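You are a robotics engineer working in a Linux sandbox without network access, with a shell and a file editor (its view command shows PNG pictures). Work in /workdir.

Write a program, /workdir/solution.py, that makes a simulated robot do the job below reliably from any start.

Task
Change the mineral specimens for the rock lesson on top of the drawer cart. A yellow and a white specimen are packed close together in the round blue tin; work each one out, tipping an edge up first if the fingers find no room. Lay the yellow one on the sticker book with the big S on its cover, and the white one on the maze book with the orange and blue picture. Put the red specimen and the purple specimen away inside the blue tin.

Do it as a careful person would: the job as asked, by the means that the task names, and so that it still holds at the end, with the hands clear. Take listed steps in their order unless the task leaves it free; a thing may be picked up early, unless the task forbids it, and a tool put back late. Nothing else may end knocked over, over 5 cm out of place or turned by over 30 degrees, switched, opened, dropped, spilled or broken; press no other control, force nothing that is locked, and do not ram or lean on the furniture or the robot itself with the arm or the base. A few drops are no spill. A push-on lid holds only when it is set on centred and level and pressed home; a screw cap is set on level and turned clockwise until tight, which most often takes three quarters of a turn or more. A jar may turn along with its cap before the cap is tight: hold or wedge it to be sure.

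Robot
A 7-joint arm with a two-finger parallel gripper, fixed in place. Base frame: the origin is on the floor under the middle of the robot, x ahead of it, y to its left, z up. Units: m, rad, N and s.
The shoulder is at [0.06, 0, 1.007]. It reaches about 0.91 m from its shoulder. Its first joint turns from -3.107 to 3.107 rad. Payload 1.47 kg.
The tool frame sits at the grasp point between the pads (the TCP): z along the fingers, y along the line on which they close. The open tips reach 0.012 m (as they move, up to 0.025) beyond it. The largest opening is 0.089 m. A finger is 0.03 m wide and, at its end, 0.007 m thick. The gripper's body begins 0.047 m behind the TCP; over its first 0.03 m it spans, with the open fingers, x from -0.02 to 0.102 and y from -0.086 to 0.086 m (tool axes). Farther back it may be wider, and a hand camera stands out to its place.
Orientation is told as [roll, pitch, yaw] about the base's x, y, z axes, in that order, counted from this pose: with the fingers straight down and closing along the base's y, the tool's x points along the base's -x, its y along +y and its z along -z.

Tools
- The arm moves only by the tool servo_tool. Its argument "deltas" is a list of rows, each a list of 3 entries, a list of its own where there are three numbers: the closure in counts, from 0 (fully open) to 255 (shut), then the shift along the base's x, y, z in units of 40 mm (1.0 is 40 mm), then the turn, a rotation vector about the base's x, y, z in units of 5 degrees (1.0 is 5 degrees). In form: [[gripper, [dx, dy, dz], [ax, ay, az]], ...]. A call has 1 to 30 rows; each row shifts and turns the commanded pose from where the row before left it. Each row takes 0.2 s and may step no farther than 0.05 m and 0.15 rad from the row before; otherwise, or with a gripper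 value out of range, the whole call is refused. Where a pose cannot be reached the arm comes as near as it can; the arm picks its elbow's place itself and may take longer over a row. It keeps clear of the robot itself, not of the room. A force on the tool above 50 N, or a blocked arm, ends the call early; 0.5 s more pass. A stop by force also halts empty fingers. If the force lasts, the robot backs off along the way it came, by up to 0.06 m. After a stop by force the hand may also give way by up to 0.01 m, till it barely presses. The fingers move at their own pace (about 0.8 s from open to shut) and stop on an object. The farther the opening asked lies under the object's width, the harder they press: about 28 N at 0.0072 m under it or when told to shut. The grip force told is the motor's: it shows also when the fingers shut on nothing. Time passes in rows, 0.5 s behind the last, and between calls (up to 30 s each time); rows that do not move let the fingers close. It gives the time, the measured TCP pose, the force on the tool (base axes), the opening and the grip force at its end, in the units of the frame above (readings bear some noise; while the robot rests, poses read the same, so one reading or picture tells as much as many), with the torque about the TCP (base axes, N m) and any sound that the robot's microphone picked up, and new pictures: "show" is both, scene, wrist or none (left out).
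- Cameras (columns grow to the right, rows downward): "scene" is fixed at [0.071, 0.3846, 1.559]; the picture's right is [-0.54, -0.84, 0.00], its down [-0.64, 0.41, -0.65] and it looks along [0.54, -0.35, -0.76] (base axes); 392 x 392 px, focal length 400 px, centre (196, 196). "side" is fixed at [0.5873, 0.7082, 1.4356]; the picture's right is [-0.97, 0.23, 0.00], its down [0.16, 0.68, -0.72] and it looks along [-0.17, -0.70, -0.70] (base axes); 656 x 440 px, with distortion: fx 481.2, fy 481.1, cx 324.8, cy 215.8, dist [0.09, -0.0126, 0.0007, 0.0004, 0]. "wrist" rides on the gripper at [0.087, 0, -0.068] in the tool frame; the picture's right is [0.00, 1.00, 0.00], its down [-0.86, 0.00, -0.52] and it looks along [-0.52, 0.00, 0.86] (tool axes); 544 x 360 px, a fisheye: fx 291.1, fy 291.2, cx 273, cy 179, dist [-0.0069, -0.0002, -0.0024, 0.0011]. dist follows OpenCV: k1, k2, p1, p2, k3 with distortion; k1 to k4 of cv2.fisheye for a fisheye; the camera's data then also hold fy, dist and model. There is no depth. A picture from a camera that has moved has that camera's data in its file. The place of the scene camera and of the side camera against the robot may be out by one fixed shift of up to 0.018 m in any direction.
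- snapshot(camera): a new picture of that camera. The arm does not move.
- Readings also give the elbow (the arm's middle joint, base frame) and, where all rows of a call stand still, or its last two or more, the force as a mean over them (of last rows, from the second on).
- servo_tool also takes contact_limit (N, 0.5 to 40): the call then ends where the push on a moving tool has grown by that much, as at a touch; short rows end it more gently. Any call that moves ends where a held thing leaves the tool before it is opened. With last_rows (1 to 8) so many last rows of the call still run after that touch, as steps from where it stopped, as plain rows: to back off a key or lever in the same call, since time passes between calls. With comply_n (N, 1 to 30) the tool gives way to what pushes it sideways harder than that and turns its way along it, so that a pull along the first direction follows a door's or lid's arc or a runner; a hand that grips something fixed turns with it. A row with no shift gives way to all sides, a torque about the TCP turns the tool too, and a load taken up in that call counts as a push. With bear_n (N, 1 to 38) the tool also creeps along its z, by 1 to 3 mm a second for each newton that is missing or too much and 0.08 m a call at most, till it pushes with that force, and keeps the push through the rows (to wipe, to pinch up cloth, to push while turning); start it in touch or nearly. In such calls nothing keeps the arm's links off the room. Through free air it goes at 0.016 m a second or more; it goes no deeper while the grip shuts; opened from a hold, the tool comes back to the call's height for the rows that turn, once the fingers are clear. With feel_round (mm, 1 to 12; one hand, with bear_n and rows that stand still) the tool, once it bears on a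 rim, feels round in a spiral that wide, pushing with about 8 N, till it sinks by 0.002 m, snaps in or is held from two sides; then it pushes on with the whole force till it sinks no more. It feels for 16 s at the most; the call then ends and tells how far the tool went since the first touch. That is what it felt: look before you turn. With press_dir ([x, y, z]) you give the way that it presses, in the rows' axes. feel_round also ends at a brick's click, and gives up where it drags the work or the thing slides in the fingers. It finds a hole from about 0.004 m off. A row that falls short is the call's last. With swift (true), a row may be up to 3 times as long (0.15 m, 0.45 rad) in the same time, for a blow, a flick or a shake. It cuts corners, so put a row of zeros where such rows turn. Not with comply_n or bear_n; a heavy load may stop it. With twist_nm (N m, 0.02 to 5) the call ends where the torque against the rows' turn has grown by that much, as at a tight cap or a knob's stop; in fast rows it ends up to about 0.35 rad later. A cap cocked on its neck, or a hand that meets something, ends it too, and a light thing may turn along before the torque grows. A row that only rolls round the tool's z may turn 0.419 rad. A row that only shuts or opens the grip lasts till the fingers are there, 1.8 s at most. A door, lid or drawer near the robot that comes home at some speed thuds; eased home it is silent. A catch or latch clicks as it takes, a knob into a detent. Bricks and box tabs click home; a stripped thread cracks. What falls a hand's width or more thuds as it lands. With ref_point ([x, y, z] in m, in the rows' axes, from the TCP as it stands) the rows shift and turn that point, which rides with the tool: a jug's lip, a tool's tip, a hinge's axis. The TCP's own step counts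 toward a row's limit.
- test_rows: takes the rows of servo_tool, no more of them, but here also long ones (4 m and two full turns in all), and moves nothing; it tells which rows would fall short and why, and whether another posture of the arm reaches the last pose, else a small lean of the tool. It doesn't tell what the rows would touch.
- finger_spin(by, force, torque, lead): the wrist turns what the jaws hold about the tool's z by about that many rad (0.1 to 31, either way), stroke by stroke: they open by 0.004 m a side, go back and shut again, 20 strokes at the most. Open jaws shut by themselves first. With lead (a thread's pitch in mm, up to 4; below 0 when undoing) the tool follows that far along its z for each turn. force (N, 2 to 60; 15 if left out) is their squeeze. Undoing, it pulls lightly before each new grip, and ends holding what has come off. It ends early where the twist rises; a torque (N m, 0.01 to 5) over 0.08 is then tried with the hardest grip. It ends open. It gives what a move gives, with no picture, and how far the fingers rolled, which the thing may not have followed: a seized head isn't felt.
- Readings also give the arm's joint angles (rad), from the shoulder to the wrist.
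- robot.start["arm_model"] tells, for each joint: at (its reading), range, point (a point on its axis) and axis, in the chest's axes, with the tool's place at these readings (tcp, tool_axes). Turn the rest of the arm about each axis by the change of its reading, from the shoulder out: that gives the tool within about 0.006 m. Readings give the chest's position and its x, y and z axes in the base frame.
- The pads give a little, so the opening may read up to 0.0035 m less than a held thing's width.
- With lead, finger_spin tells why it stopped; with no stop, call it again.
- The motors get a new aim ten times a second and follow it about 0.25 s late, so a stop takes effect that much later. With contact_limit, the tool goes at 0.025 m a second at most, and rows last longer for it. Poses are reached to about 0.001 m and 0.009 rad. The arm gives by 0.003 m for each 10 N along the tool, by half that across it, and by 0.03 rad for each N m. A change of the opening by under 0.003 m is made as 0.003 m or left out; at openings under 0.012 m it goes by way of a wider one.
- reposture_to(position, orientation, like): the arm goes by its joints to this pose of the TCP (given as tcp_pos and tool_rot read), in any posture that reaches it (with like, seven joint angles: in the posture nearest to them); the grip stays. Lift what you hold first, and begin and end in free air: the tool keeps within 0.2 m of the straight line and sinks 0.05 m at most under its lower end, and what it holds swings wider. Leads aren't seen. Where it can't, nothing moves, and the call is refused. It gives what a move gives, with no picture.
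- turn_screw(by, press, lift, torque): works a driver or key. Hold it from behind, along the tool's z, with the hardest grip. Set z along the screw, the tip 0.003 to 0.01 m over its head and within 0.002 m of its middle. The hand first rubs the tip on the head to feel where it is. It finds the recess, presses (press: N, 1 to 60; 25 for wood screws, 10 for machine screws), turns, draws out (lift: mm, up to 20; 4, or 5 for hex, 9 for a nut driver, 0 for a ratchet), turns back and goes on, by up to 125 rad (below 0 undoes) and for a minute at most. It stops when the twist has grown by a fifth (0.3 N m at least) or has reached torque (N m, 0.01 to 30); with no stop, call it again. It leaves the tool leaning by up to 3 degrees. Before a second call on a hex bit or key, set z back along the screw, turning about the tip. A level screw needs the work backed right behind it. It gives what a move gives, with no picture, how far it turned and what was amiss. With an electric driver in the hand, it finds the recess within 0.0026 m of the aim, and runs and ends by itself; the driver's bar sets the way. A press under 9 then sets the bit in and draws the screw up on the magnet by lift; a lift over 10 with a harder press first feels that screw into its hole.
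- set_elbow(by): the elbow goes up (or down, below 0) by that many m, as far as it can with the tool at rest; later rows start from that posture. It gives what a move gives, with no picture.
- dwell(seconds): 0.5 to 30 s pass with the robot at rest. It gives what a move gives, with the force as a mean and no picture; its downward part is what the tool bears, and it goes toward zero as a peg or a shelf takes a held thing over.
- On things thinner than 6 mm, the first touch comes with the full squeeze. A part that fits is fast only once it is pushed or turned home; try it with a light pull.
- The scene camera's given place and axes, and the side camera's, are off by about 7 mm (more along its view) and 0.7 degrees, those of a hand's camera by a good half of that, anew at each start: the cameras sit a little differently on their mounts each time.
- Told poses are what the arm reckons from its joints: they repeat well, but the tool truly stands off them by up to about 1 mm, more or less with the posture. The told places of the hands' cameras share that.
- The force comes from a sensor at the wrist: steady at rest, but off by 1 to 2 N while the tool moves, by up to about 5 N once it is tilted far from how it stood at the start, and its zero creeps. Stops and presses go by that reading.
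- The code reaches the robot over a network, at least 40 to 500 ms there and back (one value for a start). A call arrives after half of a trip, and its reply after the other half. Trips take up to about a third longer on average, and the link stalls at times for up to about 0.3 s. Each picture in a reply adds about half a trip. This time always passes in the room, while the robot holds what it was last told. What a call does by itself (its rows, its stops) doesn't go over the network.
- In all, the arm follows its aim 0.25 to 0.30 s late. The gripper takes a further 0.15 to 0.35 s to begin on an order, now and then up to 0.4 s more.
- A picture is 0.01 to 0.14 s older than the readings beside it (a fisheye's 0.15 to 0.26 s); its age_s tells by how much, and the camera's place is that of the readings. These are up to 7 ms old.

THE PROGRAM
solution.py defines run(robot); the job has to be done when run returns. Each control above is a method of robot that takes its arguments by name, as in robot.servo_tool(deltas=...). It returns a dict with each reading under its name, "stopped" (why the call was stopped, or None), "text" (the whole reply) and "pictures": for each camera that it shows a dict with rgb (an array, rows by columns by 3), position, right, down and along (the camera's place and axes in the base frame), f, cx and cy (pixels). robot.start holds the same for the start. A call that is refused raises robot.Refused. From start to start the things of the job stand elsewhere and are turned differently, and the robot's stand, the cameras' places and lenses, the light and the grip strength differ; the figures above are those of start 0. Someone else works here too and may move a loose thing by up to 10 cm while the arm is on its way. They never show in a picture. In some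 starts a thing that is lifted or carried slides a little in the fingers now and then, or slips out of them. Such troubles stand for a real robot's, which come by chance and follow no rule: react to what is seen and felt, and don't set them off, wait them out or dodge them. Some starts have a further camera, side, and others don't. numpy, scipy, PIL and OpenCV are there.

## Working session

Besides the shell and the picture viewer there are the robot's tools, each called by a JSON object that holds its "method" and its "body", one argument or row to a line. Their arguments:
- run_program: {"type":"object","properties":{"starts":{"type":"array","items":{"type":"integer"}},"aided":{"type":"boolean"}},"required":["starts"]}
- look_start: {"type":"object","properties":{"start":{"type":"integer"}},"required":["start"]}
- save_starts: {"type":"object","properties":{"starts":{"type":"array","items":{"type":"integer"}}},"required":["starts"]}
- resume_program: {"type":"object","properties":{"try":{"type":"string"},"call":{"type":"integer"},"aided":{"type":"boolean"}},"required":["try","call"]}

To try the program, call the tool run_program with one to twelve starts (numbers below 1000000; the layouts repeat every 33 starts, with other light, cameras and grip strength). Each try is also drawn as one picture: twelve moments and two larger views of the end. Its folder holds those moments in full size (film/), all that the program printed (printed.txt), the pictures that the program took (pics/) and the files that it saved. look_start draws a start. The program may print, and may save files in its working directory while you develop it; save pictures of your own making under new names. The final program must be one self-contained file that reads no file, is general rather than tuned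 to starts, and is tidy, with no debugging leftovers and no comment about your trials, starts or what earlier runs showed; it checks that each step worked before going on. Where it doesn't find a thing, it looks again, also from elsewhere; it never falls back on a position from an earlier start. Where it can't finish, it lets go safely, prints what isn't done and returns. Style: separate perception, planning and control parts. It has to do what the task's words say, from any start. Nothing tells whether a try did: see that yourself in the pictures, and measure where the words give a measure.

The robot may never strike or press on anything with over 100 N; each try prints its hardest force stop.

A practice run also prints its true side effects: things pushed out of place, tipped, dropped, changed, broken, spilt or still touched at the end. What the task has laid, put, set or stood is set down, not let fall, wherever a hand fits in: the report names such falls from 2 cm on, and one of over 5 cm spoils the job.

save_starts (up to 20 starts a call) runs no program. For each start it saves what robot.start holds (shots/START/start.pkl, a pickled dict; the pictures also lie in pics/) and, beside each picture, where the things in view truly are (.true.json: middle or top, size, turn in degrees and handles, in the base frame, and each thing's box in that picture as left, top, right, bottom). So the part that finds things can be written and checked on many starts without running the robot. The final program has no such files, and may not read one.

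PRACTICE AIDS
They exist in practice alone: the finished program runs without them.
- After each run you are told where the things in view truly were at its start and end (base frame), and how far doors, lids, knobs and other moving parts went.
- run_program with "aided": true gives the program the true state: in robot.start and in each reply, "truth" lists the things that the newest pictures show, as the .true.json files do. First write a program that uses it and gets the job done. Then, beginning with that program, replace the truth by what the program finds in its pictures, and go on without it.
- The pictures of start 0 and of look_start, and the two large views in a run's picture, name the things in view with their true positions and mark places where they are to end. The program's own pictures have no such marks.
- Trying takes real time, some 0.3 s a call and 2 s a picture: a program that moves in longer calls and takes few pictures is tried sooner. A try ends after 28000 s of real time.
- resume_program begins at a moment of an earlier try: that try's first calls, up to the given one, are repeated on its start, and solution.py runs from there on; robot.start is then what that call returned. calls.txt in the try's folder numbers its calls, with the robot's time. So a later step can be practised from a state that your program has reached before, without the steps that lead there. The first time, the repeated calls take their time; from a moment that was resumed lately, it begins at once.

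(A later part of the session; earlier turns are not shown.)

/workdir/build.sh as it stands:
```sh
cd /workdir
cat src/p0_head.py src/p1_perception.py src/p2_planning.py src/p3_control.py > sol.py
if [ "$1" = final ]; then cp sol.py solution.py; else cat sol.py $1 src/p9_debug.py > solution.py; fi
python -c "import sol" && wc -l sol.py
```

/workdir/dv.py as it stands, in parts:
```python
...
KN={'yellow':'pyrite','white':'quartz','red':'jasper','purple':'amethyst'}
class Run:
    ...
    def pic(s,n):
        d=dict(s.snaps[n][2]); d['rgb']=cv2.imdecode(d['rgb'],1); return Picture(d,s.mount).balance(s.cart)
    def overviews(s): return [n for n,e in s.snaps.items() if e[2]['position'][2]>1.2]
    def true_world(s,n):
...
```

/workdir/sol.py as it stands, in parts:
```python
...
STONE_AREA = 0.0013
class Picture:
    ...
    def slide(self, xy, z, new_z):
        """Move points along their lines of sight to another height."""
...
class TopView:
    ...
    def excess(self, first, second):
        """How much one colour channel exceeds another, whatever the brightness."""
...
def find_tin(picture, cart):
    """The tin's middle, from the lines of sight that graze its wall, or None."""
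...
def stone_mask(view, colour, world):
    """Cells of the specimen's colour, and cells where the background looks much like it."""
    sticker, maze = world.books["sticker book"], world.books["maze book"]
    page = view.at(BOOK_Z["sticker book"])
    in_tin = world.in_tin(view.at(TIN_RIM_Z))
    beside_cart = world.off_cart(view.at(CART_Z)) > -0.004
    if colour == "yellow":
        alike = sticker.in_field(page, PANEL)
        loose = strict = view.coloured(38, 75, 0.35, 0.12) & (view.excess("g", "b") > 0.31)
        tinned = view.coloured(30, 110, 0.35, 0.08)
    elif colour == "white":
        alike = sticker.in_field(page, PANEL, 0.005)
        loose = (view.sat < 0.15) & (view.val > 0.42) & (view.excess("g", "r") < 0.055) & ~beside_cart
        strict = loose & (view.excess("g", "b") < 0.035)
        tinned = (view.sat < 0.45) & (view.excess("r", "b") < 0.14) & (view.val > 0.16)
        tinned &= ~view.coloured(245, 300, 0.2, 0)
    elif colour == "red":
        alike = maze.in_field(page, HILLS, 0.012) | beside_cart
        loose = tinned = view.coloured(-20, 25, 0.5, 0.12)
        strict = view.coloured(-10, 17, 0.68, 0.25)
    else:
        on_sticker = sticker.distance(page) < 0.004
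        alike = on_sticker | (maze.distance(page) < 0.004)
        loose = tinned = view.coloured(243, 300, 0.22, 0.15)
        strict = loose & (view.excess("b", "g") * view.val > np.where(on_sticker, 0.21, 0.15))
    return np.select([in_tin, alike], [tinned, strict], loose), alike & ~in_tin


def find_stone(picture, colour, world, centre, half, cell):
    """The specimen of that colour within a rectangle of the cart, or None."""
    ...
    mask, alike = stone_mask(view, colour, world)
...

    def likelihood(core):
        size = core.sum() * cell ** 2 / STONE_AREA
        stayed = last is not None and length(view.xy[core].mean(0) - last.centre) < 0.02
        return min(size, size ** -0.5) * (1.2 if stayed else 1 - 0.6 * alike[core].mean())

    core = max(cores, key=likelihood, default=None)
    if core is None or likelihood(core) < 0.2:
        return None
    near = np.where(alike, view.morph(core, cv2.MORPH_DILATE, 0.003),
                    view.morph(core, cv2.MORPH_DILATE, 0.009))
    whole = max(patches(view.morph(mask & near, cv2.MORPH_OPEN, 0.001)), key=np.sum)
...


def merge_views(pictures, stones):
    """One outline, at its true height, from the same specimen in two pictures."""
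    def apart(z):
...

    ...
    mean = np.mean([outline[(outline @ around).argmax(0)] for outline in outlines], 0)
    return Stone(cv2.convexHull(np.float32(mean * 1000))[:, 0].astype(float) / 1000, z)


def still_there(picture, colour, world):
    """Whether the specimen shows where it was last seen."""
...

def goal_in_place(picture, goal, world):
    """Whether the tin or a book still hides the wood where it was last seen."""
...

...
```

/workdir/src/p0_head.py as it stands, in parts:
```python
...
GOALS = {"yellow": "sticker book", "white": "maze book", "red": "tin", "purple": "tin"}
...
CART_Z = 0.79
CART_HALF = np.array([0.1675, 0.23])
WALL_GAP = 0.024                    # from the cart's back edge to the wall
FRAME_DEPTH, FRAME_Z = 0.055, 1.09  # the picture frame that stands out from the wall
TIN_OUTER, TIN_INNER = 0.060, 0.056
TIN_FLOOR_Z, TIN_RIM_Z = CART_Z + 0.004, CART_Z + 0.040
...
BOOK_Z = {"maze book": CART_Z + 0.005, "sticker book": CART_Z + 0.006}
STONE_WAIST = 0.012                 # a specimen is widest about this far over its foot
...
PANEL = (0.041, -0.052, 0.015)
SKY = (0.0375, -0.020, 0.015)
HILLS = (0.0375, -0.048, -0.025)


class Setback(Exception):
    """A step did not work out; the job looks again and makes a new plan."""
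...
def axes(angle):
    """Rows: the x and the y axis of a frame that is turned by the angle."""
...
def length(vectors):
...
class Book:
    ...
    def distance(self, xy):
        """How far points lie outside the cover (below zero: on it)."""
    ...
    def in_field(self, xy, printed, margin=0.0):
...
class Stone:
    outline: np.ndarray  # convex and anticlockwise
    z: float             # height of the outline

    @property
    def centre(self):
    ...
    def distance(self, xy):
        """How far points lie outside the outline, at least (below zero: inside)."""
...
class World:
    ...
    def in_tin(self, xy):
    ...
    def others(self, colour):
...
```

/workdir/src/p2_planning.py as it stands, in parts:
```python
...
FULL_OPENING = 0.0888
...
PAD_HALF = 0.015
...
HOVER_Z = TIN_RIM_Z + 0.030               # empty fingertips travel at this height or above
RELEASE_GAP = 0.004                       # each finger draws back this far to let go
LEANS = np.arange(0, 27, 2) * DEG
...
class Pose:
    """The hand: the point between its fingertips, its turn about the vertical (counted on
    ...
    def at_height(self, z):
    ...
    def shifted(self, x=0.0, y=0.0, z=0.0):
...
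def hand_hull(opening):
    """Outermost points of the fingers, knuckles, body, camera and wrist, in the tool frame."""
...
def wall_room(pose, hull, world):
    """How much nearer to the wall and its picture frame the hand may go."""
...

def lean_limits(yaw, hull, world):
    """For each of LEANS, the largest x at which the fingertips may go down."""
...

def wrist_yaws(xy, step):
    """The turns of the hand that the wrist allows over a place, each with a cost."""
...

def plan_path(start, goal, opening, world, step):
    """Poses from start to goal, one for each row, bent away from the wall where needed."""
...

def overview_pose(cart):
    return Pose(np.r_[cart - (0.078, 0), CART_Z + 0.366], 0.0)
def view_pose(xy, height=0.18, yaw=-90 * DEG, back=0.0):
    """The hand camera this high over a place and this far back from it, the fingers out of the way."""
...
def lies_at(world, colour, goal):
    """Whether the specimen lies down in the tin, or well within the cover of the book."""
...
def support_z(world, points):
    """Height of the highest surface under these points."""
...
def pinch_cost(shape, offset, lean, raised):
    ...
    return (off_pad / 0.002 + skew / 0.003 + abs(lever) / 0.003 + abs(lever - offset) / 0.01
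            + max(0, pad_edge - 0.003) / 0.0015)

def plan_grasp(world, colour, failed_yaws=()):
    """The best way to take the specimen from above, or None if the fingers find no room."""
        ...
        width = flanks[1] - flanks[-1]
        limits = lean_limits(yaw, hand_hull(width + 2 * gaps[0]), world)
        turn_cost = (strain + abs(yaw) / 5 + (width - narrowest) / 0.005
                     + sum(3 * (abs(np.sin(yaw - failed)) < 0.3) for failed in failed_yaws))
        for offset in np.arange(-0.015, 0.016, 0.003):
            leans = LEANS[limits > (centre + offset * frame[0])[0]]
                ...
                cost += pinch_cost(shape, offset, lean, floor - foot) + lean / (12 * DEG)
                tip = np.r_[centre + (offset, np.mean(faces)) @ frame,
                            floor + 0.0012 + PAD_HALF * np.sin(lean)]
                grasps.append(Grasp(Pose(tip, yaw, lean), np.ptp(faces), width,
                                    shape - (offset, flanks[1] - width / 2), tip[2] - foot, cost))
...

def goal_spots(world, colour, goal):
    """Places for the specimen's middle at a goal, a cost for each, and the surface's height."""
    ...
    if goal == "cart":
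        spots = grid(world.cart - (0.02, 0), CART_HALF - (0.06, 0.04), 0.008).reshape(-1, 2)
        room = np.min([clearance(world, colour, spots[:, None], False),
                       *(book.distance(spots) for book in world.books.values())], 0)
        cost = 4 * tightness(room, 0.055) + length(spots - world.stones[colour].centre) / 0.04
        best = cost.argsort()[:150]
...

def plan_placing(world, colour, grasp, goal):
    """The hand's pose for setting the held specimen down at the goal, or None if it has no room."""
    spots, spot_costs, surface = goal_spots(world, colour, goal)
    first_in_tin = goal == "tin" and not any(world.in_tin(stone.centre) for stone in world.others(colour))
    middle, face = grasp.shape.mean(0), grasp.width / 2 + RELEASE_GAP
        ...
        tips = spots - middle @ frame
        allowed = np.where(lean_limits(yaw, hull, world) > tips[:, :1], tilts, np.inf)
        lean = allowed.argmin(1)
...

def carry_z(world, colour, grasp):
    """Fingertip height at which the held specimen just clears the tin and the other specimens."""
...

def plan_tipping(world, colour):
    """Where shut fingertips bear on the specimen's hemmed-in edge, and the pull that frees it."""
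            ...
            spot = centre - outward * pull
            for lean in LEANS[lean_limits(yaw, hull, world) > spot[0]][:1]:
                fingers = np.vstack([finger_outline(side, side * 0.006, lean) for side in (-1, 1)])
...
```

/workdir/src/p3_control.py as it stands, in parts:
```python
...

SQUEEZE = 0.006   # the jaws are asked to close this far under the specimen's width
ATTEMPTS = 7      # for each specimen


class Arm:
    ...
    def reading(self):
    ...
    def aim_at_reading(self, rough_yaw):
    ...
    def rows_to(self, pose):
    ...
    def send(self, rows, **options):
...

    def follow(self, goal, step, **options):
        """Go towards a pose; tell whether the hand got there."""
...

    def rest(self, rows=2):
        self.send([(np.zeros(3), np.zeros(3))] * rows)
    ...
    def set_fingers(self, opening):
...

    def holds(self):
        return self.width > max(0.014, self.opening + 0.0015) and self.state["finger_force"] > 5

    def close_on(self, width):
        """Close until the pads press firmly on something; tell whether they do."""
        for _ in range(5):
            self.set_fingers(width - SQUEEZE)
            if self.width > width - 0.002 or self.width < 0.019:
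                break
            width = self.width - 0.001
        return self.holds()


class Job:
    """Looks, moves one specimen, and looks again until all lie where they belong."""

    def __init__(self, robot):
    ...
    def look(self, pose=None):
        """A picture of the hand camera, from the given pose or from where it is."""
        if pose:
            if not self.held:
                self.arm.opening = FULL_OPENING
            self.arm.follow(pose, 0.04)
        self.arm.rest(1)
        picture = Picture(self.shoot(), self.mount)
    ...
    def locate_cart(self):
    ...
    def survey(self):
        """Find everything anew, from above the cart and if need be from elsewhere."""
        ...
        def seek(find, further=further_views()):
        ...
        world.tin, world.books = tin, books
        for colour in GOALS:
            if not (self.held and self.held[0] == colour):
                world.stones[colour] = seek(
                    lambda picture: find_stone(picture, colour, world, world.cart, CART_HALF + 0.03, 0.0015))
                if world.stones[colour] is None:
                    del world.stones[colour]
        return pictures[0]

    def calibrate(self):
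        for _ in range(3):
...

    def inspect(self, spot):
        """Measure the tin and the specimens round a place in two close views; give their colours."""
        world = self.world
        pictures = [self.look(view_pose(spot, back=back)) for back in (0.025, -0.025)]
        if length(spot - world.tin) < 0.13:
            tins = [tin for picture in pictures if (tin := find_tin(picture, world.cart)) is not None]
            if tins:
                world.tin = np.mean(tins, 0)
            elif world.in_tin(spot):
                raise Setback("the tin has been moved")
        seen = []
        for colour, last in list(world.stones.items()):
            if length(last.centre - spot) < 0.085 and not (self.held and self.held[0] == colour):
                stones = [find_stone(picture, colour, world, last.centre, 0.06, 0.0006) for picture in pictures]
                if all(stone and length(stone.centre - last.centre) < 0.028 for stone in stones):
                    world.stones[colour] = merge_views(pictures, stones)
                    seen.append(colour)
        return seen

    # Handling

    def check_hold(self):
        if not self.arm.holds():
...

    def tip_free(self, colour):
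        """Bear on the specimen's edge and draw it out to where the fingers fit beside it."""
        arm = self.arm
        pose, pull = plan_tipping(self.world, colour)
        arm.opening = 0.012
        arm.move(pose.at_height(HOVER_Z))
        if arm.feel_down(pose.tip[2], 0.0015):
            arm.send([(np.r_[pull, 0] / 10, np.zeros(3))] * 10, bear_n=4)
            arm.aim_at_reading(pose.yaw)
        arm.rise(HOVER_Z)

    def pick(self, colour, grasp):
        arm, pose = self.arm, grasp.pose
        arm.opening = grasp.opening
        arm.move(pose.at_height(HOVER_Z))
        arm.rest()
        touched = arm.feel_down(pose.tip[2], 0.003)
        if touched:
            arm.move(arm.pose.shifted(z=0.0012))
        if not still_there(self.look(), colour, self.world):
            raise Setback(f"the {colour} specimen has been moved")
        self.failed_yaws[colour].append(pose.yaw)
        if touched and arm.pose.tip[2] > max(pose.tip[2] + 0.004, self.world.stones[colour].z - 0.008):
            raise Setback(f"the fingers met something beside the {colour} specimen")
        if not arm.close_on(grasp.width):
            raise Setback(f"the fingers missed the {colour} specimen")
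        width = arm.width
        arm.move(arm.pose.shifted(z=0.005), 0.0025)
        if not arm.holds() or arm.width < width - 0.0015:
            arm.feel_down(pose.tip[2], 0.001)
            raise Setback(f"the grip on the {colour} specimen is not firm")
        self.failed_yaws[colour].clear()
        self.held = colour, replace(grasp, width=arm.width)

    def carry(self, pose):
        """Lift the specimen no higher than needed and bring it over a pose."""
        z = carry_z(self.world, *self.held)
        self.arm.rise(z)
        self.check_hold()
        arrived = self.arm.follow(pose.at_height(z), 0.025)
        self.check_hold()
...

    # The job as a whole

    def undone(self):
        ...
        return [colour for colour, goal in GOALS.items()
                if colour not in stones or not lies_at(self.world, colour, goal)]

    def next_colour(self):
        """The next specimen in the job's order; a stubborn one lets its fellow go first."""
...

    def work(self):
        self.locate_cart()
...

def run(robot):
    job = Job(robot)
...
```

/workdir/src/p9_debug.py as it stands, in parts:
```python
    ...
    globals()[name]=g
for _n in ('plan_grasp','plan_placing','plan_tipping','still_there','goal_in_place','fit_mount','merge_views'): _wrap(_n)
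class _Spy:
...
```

```bash
cd /workdir && cat > ed.py <<'EOF'
def sub(f,a,b,n=1):
    p='/workdir/src/'+{0:'p0_head.py',1:'p1_perception.py',2:'p2_planning.py',3:'p3_control.py',9:'p9_debug.py'}[f]
    s=open(p).read()
    if isinstance(a,tuple):
        i=s.index(a[0]); j=s.index(a[1],i) if a[1] else len(s); s=s[:i]+b+s[j:]
    else:
        assert s.count(a)==n,(s.count(a),a); s=s.replace(a,b)
    open(p,'w').write(s)
EOF
python - <<'EOF'
from ed import sub
sub(0,"FRAME_DEPTH, FRAME_Z = 0.055, 1.09 ","FRAME_DEPTH, FRAME_Z = 0.050, 1.09 ")
sub(0,"HILLS = (0.0375, -0.048, -0.025)\n","HILLS = (0.0375, -0.048, -0.025)\nTITLE = (0.045, 0.023, 0.058)\n")
sub(0,"""    outline: np.ndarray  # convex and anticlockwise
    z: float             # height of the outline
""","""    outline: np.ndarray     # convex and anticlockwise
    z: float                # height of the outline
    measured: bool = False  # from close by
""")
sub(1,"""        alike = sticker.in_field(page, PANEL, 0.005)
""","""        titles = sticker.in_field(page, TITLE, 0.003) | maze.in_field(page, TITLE, 0.003)
        alike = sticker.in_field(page, PANEL, 0.005) | titles
""")
sub(1,"""        strict = loose & (view.excess("g", "b") < 0.035)
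""","""        strict = loose & np.where(titles, view.val > 0.64, view.excess("g", "b") < 0.035)
""")
sub(1,("    def likelihood(core):","    core = max(cores"),'''    def likelihood(core):
        size = core.sum() * cell ** 2 / STONE_AREA
        middle = view.xy[core].mean(0)
        thickness = 2 * cell * cv2.distanceTransform(np.uint8(core), cv2.DIST_L2, 5).max()
        extent = 2 * length(view.xy[core] - middle).max()
        shape = min(1, size, 1.5 / size) * min(1, thickness / 0.028) * min(1, 0.065 / extent) ** 2
        stayed = last is not None and length(middle - last.centre) < 0.02
        return shape * (1 - 0.55 * alike[core].mean()) * (1.5 if stayed else 1)

''')
sub(1,"likelihood(core) < 0.2:","likelihood(core) < 0.15:")
sub(1,"astype(float) / 1000, z)","astype(float) / 1000, z, measured=True)")
sub(1,"def goal_in_place(",'''def slid_in_fingers(before, after, colour, world):
    """Whether the specimen lagged behind the hand between two pictures of the hand camera."""
    stone, seats = world.stones[colour], []
    for picture in (before, after):
        seen = find_stone(picture, colour, world, stone.centre, 0.06, 0.0007)
        if seen is None:
            return False
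        z = stone.z + picture.position[2] - before.position[2]
        seats.append(picture.slide(seen.centre, seen.z, z) - picture.position[:2])
    print("seat %.1f" % (1e3 * length(seats[1] - seats[0])), file=open("dbg.txt", "a"))  #DBG
    return length(seats[1] - seats[0]) > 0.0035


def goal_in_place(''')

# planning
sub(2,"RELEASE_GAP = 0.004 ","LIFT = 0.009                              # a specimen travels this high over bare wood\nRELEASE_GAP = 0.004 ")
sub(2,("def lean_limits","def wrist_yaws"),'''def lean_limits(yaw, hull, world, inside_tin):
    """For each of LEANS, the largest x at which the fingertips may work."""
    tip = np.r_[0, 0, HOVER_Z - 0.01 if inside_tin else CART_Z + 0.02]
    return np.array([wall_room(Pose(tip, yaw, lean), hull, world) for lean in LEANS])


''')
sub(2,("def plan_path","def overview_pose"),'''def straight_path(start, goal, step):
    """Poses from start to goal, one for each row of a move."""
    ends = np.array([[*pose.tip, pose.yaw, pose.lean] for pose in (start, goal)])
    span = ends[1] - ends[0]
    count = int(max(length(span[:3]) / step, length(span[3:]) / 0.13)) + 1
    return [Pose(row[:3], *row[3:]) for row in np.linspace(*ends, count + 1)[1:]]


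def off_the_wall(path, opening, world):
    """The path, bent away from the wall where the hand would come too near."""
    hull = hand_hull(opening)
    return [pose.shifted(x=min(0, wall_room(pose, hull, world) + 0.001)) for pose in path]


''')
sub(2,"hand_hull(width + 2 * gaps[0]), world)","hand_hull(width + 2 * gaps[0]), world, inside_tin)")
sub(2,"""        turn_cost = (strain + abs(yaw) / 5 + (width - narrowest) / 0.005
                     + sum(3 * (abs(np.sin(yaw - failed)) < 0.3) for failed in failed_yaws))
""","""        failures = sum(abs(np.sin(yaw - failed)) < 0.2 for failed in failed_yaws)
        turn_cost = strain + abs(yaw) / 5 + (width - narrowest) / 0.005 + 3 * max(0, failures - 1)
""")
sub(2,"""                tip = np.r_[centre + (offset, np.mean(faces)) @ frame,
                            floor + 0.0012 + PAD_HALF * np.sin(lean)]
""","""                tip = np.r_[centre + (offset, np.mean(faces)) @ frame,
                            floor + (0.002 if floor > CART_Z else 0.001) + PAD_HALF * np.sin(lean)]
""")
sub(2,"max(0, pad_edge - 0.003) / 0.0015)","max(0, pad_edge - 0.002) / 0.001)")
sub(2,"""np.where(lean_limits(yaw, hull, world) > tips[:, :1], tilts, np.inf)""","""np.where(lean_limits(yaw, hull, world, goal == "tin") > tips[:, :1], tilts, np.inf)""")
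sub(2,"lean_limits(yaw, hull, world) > spot[0]","lean_limits(yaw, hull, world, inside_tin) > spot[0]")
sub(2,("def carry_z","def plan_tipping"),'''def plan_carry(world, colour, grasp, start, goal):
    """A low path for the held specimen, to just over the goal. It rises only to pass over
    other things, and then by enough to clear them even if the specimen slides in the fingers."""
    stone = world.stones[colour]
    spare = np.clip(stone.z - support_z(world, stone.centre) + 0.002, 0.012, 0.022)

    def raised(pose):
        xy = pose.tip[:2]
        things = [(TIN_RIM_Z, length(xy - world.tin) - TIN_OUTER)]
        things += [(BOOK_Z[name], book.distance(xy)) for name, book in world.books.items()]
        things += [(other.z + 0.014, other.distance(xy)) for other in world.others(colour)]
        foot = max(top + spare - 1.5 * max(0, distance - 0.05) for top, distance in things)
        return pose.at_height(max(foot, CART_Z + LIFT) + grasp.overhang)

    return straight_path(start, raised(start), 0.012) + [*map(raised, straight_path(start, goal, 0.014))]


''')
sub(2,'''def plan_placing(world, colour, grasp, goal):
    """The hand's pose for setting the held specimen down at the goal, or None if it has no room."""
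    spots, spot_costs, surface = goal_spots(world, colour, goal)
''','''def plan_placing(world, colour, grasp, goal, barred=()):
    """The hand's pose for setting the held specimen down at the goal, or None if it has no room."""
    spots, spot_costs, surface = goal_spots(world, colour, goal, barred)
''')
sub(2,"def goal_spots(world, colour, goal):","def goal_spots(world, colour, goal, barred):")
sub(2,"""                       *(book.distance(spots) for book in world.books.values())], 0)
""","""                       *(book.distance(spots) for book in world.books.values()),
                       *(length(spots - xy) - TIN_OUTER for xy in barred)], 0)
""")
sub(2,"CART_HALF - (0.06, 0.04), 0.008)","CART_HALF - 0.075, 0.008)")

# control
sub(3,"""SQUEEZE = 0.006   # the jaws are asked to close this far under the specimen's width
ATTEMPTS = 7      # for each specimen
""","""SQUEEZE = 0.004   # the jaws are asked to close this far under the specimen's width
AWKWARD = 3.0     # a grasp of higher cost only serves to draw the specimen into the open
ATTEMPTS = 9      # for each specimen
""")
sub(3,("    def follow(self","    def rest("),'''    def follow(self, path, **options):
        """Go along a path; tell whether the hand got to its end."""
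        if self.world:
            path = off_the_wall(path, max(self.opening, self.width), self.world)
        while path:
            rows, first_yaw = [], self.pose.yaw
            while path and len(rows) < 26:
                rows += self.rows_to(path.pop(0))
            self.send(rows, **options)
            position, rotation = self.reading()
            off = max(length(position - self.aim[0]), 0.1 * (rotation * self.aim[1].inv()).magnitude())
            if self.state["stopped"] or off > 0.005:
                self.aim_at_reading((first_yaw + self.pose.yaw) / 2)
                return False
        return True

    def approach(self, goal, step=0.035, **options):
        return self.follow(straight_path(self.pose, goal, step), **options)

    def move(self, goal, step=0.035):
        if not self.approach(goal, step):
            raise Setback(self.state["stopped"] or "a pose is out of reach")

    def feel(self, goal, step):
        """Creep towards a pose; tell whether something was touched on the way."""
        return not self.approach(goal, step, contact_limit=3.5)

    def rise(self, z):
        if self.pose.tip[2] < z:
            self.approach(self.pose.at_height(z), 0.012)

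''')
sub(3,("    def holds(self)","class Job"),'''    def holds(self):
        return self.width > max(0.014, self.opening + 0.0012)

    def close_on(self, width):
        """Close until the pads press on something, firmly but not hard; tell whether they do."""
        self.set_fingers(width - SQUEEZE)
        while not self.holds() and self.opening > max(0.016, width - 0.016):
            self.set_fingers(self.opening - 0.0035)
        if self.holds() and abs(self.width - self.opening - SQUEEZE) > 0.001:
            width = self.width
            self.set_fingers(width + 0.003)
            self.set_fingers(width - SQUEEZE)
        return self.holds()


''')
sub(3,"""            if not self.held:
                self.arm.opening = FULL_OPENING
            self.arm.follow(pose, 0.04)
""","""            self.arm.opening = FULL_OPENING
            self.arm.approach(pose)
""")
sub(3,("        for colour in GOALS:\n            if not (self.held","    def calibrate"),'''        for colour in GOALS:
            stone = seek(lambda picture: find_stone(picture, colour, world, world.cart, CART_HALF + 0.03, 0.0015))
            last = world.stones.pop(colour, None)
            if stone:
                unmoved = last and last.measured and length(stone.centre - last.centre) < 0.012
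                world.stones[colour] = last if unmoved else stone
        return pictures[0]

''')
sub(3,("    def inspect(self","    # Handling"),'''    def inspect(self, spot):
        """Measure what lies at a place, or in the tin there, in two close views; give the colours."""
        world = self.world
        at_tin = world.in_tin(spot)
        if at_tin:
            spot = world.tin
        pictures = [self.look(view_pose(spot, back=back)) for back in (0.025, -0.025)]
        if at_tin:
            tins = [find_tin(picture, world.cart) for picture in pictures]
            if any(tin is None or length(tin - spot) > 0.03 for tin in tins):
                raise Setback("the tin is not where it was")
            world.tin = np.mean(tins, 0)
        seen = []
        for colour in GOALS:
            stones = [find_stone(picture, colour, world, spot, 0.09, 0.0006) for picture in pictures]
            if (all(stones) and length(stones[0].centre - spot) < 0.06
                    and length(stones[0].centre - stones[1].centre) < 0.02):
                world.stones[colour] = merge_views(pictures, stones)
                seen.append(colour)
        return seen

''')
sub(3,("    def tip_free","    # The job as a whole"),'''    def tip_free(self, colour):
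        """Bear on the specimen's edge and draw it out to where the fingers fit beside it."""
        arm = self.arm
        pose, pull = plan_tipping(self.world, colour)
        arm.set_fingers(0.012)
        arm.move(pose.at_height(HOVER_Z))
        if arm.feel(pose, 0.0015):
            arm.send([(np.r_[pull, 0] / 10, np.zeros(3))] * 10, bear_n=4)
            arm.aim_at_reading(pose.yaw)
        arm.rise(HOVER_Z)

    def pick(self, colour, grasp):
        arm, pose = self.arm, grasp.pose
        arm.set_fingers(grasp.opening)
        arm.move(pose.at_height(HOVER_Z))
        touched = arm.feel(pose, 0.003)
        if touched:
            arm.move(arm.pose.shifted(z=0.0012))
        if not still_there(self.look(), colour, self.world):
            raise Setback(f"the {colour} specimen is not where it was")
        self.failed_yaws[colour].append(pose.yaw)
        if touched and arm.pose.tip[2] > max(pose.tip[2] + 0.004, self.world.stones[colour].z - 0.008):
            raise Setback(f"the fingers met something beside the {colour} specimen")
        if not arm.close_on(grasp.width):
            raise Setback(f"the fingers missed the {colour} specimen")
        before, width, low = self.look(), arm.width, arm.pose
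        arm.approach(low.shifted(z=LIFT), 0.003)
        slid = slid_in_fingers(before, self.look(), colour, self.world)
        if slid or not arm.holds() or arm.width < width - 0.0015:
            arm.feel(low, 0.001)
            self.release()
            raise Setback(f"the {colour} specimen slid in the fingers")
        self.failed_yaws[colour].clear()
        self.held = colour, replace(grasp, width=arm.width)

    def lower(self, pose):
        """Feel the specimen down onto its surface, edging off what is in the way; tell if it is down."""
        arm, world = self.arm, self.world
        colour, grasp = self.held
        spot = pose.tip[:2] + grasp.shape.mean(0) @ axes(pose.yaw)
        neighbours = [stone.centre for stone in world.others(colour) if world.in_tin(stone.centre)]
        for tries_left in (3, 2, 1, 0):
            touched = arm.feel(pose.shifted(z=0.005), 0.0025) or arm.feel(pose.shifted(z=-0.008), 0.001)
            short = arm.pose.tip[2] - pose.tip[2]
            if touched and short < 0.006:
                return True
            self.check_hold()
            if not touched or not world.in_tin(spot):
                return touched and short < 0.02
            on_rim = short > 0.018
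            if not tries_left or not (on_rim or neighbours):
                return not on_rim
            way = world.tin - spot if on_rim else spot - neighbours[0]
            pose = pose.shifted(*0.0025 * way / (length(way) + 1e-9))
            arm.rise(arm.pose.tip[2] + 0.005)
            arm.move(pose.at_height(arm.pose.tip[2]))

    def release(self):
        self.held = None
        self.arm.set_fingers(self.arm.width + 2 * RELEASE_GAP)
        self.arm.rise(HOVER_Z)

    def put(self, pose, goal):
        """Carry the held specimen over the goal and set it down; tell whether that worked."""
        colour, grasp = self.held
        arrived = self.arm.follow(plan_carry(self.world, colour, grasp, self.arm.pose, pose))
        self.check_hold()
        if arrived and (goal == "cart" or goal_in_place(self.look(), goal, self.world)) and self.lower(pose):
            outline = pose.tip[:2] + grasp.shape @ axes(pose.yaw)
            self.world.stones[colour] = Stone(outline, pose.tip[2] + STONE_WAIST)
            self.release()
        return not self.held

    def put_aside(self):
        """Set the held specimen down on a free part of the cart, or at worst where it is."""
        barred = []
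        while len(barred) < 3 and (pose := plan_placing(self.world, *self.held, "cart", barred)):
            if self.put(pose, "cart"):
                return
            barred.append(pose.tip[:2])
        self.arm.feel(self.arm.pose.at_height(CART_Z), 0.002)
        self.release()

    def transfer(self, colour, goal):
        """Bring a specimen to a goal, or else make the room that this needs."""
        world = self.world
        from_tin = length(world.stones[colour].centre - world.tin)
        if from_tin > TIN_INNER and (goal == "tin" or from_tin < 2 * TIN_OUTER):
            self.inspect(world.tin)
        grasp = plan_grasp(world, colour, self.failed_yaws[colour])
        world.stones[colour].measured = False
        if grasp is None:
            self.tip_free(colour)
            return
        awkward = grasp.cost > AWKWARD and from_tin > TIN_INNER and self.attempts[colour] < ATTEMPTS / 2
        self.pick(colour, grasp)
        pose = None if awkward else plan_placing(world, *self.held, goal)
        if not (pose and self.put(pose, goal)):
            self.put_aside()

    def stand_clear(self):
        """Set down what is held, free the fingers and lift them over the things."""
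        if self.held:
            self.arm.feel(self.arm.pose.at_height(CART_Z), 0.002)
        if self.held or self.arm.holds():
            self.release()
        self.arm.rise(HOVER_Z)

''')
sub(3,("    def work(self)","def run(robot)"),'''    def advance(self, colour):
        """Look closely at a specimen and move it unless it is in its place; tell whether it was."""
        if colour not in self.inspect(self.world.stones[colour].centre):
            del self.world.stones[colour]
            raise Setback(f"the {colour} specimen is not where it was")
        if lies_at(self.world, colour, GOALS[colour]):
            return True
        self.transfer(colour, GOALS[colour])
        return False

    def work(self):
        self.locate_cart()
        self.calibrate()
        self.survey()
        while colour := self.next_colour():
            try:
                if self.advance(colour) and self.next_colour():
                    continue
            except Setback as setback:
                print(f"Setback: {setback}.")
                self.stand_clear()
            self.attempts[colour] += 1
            self.survey()


''')
sub(3,"""                if colour not in stones or not lies_at(self.world, colour, goal)]""","""                if not (colour in stones and stones[colour].measured and lies_at(self.world, colour, goal))]""")
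sub(9,"'fit_mount','merge_views'","'fit_mount','merge_views','slid_in_fingers'")
EOF
sed -i 's#> sol.py#| if [ "$1" = final ]; then grep -v "\#DBG"; else cat; fi > sol.py#' build.sh; sh build.sh
cat > t9.py <<'EOF'
# margins of true vs false candidates on all recorded views from high up
import dv,sol,inspect,sys
from dv import *
src=inspect.getsource(sol.find_stone); src=src[:src.index('    core = max(cores')]+"    return [(likelihood(c),view.xy[c].mean(0)) for c in cores]\n"
exec(src.replace('def find_stone','def cands'),sol.__dict__)
R={}
for d in sorted(sum((glob.glob('runs/%s_start*'%a) for a in sys.argv[1:]),[])):
    r=Run(d[5:])
    for n in [n for n,e in r.snaps.items() if e[2]['position'][2]>.97][5:32]:
        W,T=r.true_world(n); p=r.pic(n); over=p.position[2]>1.2
        for c in KN:
            C=sol.cands(p,c,W,*((r.cart,CART_HALF+.03,.0015) if over else (p.position[:2],.09,.001)))
            if not over: C=[x for x in C if length(x[1]-p.position[:2])<.075]
            t=max([l for l,m in C if length(m-T[c])<.025],default=0); f=max([l for l,m in C if length(m-T[c])>=.025],default=0)
            if over or length(T[c]-p.position[:2])<.05: R.setdefault((c,over,'true'),[]).append((round(float(t),2),d[5:8]+d[14:],n))
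            R.setdefault((c,over,'false'),[]).append((-round(float(f),2),d[5:8]+d[14:],n))
for k in sorted(R): print(k,len(R[k]),sorted(R[k])[:4])
EOF
python t9.py 009 010
```

```text
1128 sol.py
('purple', np.False_, 'false') 223 [(-0.0, '0090', 23), (-0.0, '0090', 26), (-0.0, '0090', 47), (-0.0, '0090', 50)]
('purple', np.False_, 'true') 20 [(0.84, '0103', 103), (0.85, '0101', 132), (0.85, '01010', 106), (0.85, '01011', 127)]
('purple', np.True_, 'false') 86 [(-0.0, '0090', 20), (-0.0, '0090', 44), (-0.0, '0090', 68), (-0.0, '0090', 89)]
('purple', np.True_, 'true') 86 [(0.0, '0103', 134), (0.0, '0103', 160), (0.78, '0103', 19), (0.79, '0103', 43)]
('red', np.False_, 'false') 223 [(-0.0, '0090', 23), (-0.0, '0090', 26), (-0.0, '0090', 47), (-0.0, '0090', 50)]
('red', np.False_, 'true') 73 [(0.73, '0094', 97), (0.75, '0094', 118), (0.81, '01010', 103), (0.82, '0107', 195)]
('red', np.True_, 'false') 86 [(-0.27, '0105', 83), (-0.12, '0105', 109), (-0.1, '0102', 109), (-0.09, '0102', 83)]
('red', np.True_, 'true') 86 [(0.0, '0102', 83), (0.0, '0102', 109), (0.0, '0102', 135), (0.0, '0103', 83)]
('white', np.False_, 'false') 223 [(-0.0, '0090', 23), (-0.0, '0090', 26), (-0.0, '0090', 47), (-0.0, '0090', 50)]
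('white', np.False_, 'true') 71 [(1.0, '0090', 47), (1.0, '0090', 50), (1.0, '0094', 46), (1.0, '0094', 49)]
('white', np.True_, 'false') 86 [(-0.13, '0101', 44), (-0.0, '0090', 20), (-0.0, '0090', 44), (-0.0, '0090', 68)]
('white', np.True_, 'true') 86 [(0.93, '01012', 68), (0.93, '01012', 128), (0.94, '01012', 98), (0.95, '0101', 120)]
('yellow', np.False_, 'false') 223 [(-0.0, '0090', 23), (-0.0, '0090', 26), (-0.0, '0090', 47), (-0.0, '0090', 50)]
('yellow', np.False_, 'true') 30 [(0.78, '01010', 22), (0.78, '01013', 22), (0.78, '0107', 22), (0.79, '01012', 23)]
('yellow', np.True_, 'false') 86 [(-0.0, '0090', 20), (-0.0, '0090', 44), (-0.0, '0090', 68), (-0.0, '0090', 89)]
('yellow', np.True_, 'true') 86 [(0.37, '0107', 215), (0.38, '0107', 83), (0.38, '0107', 135), (0.38, '0107', 189)]
```

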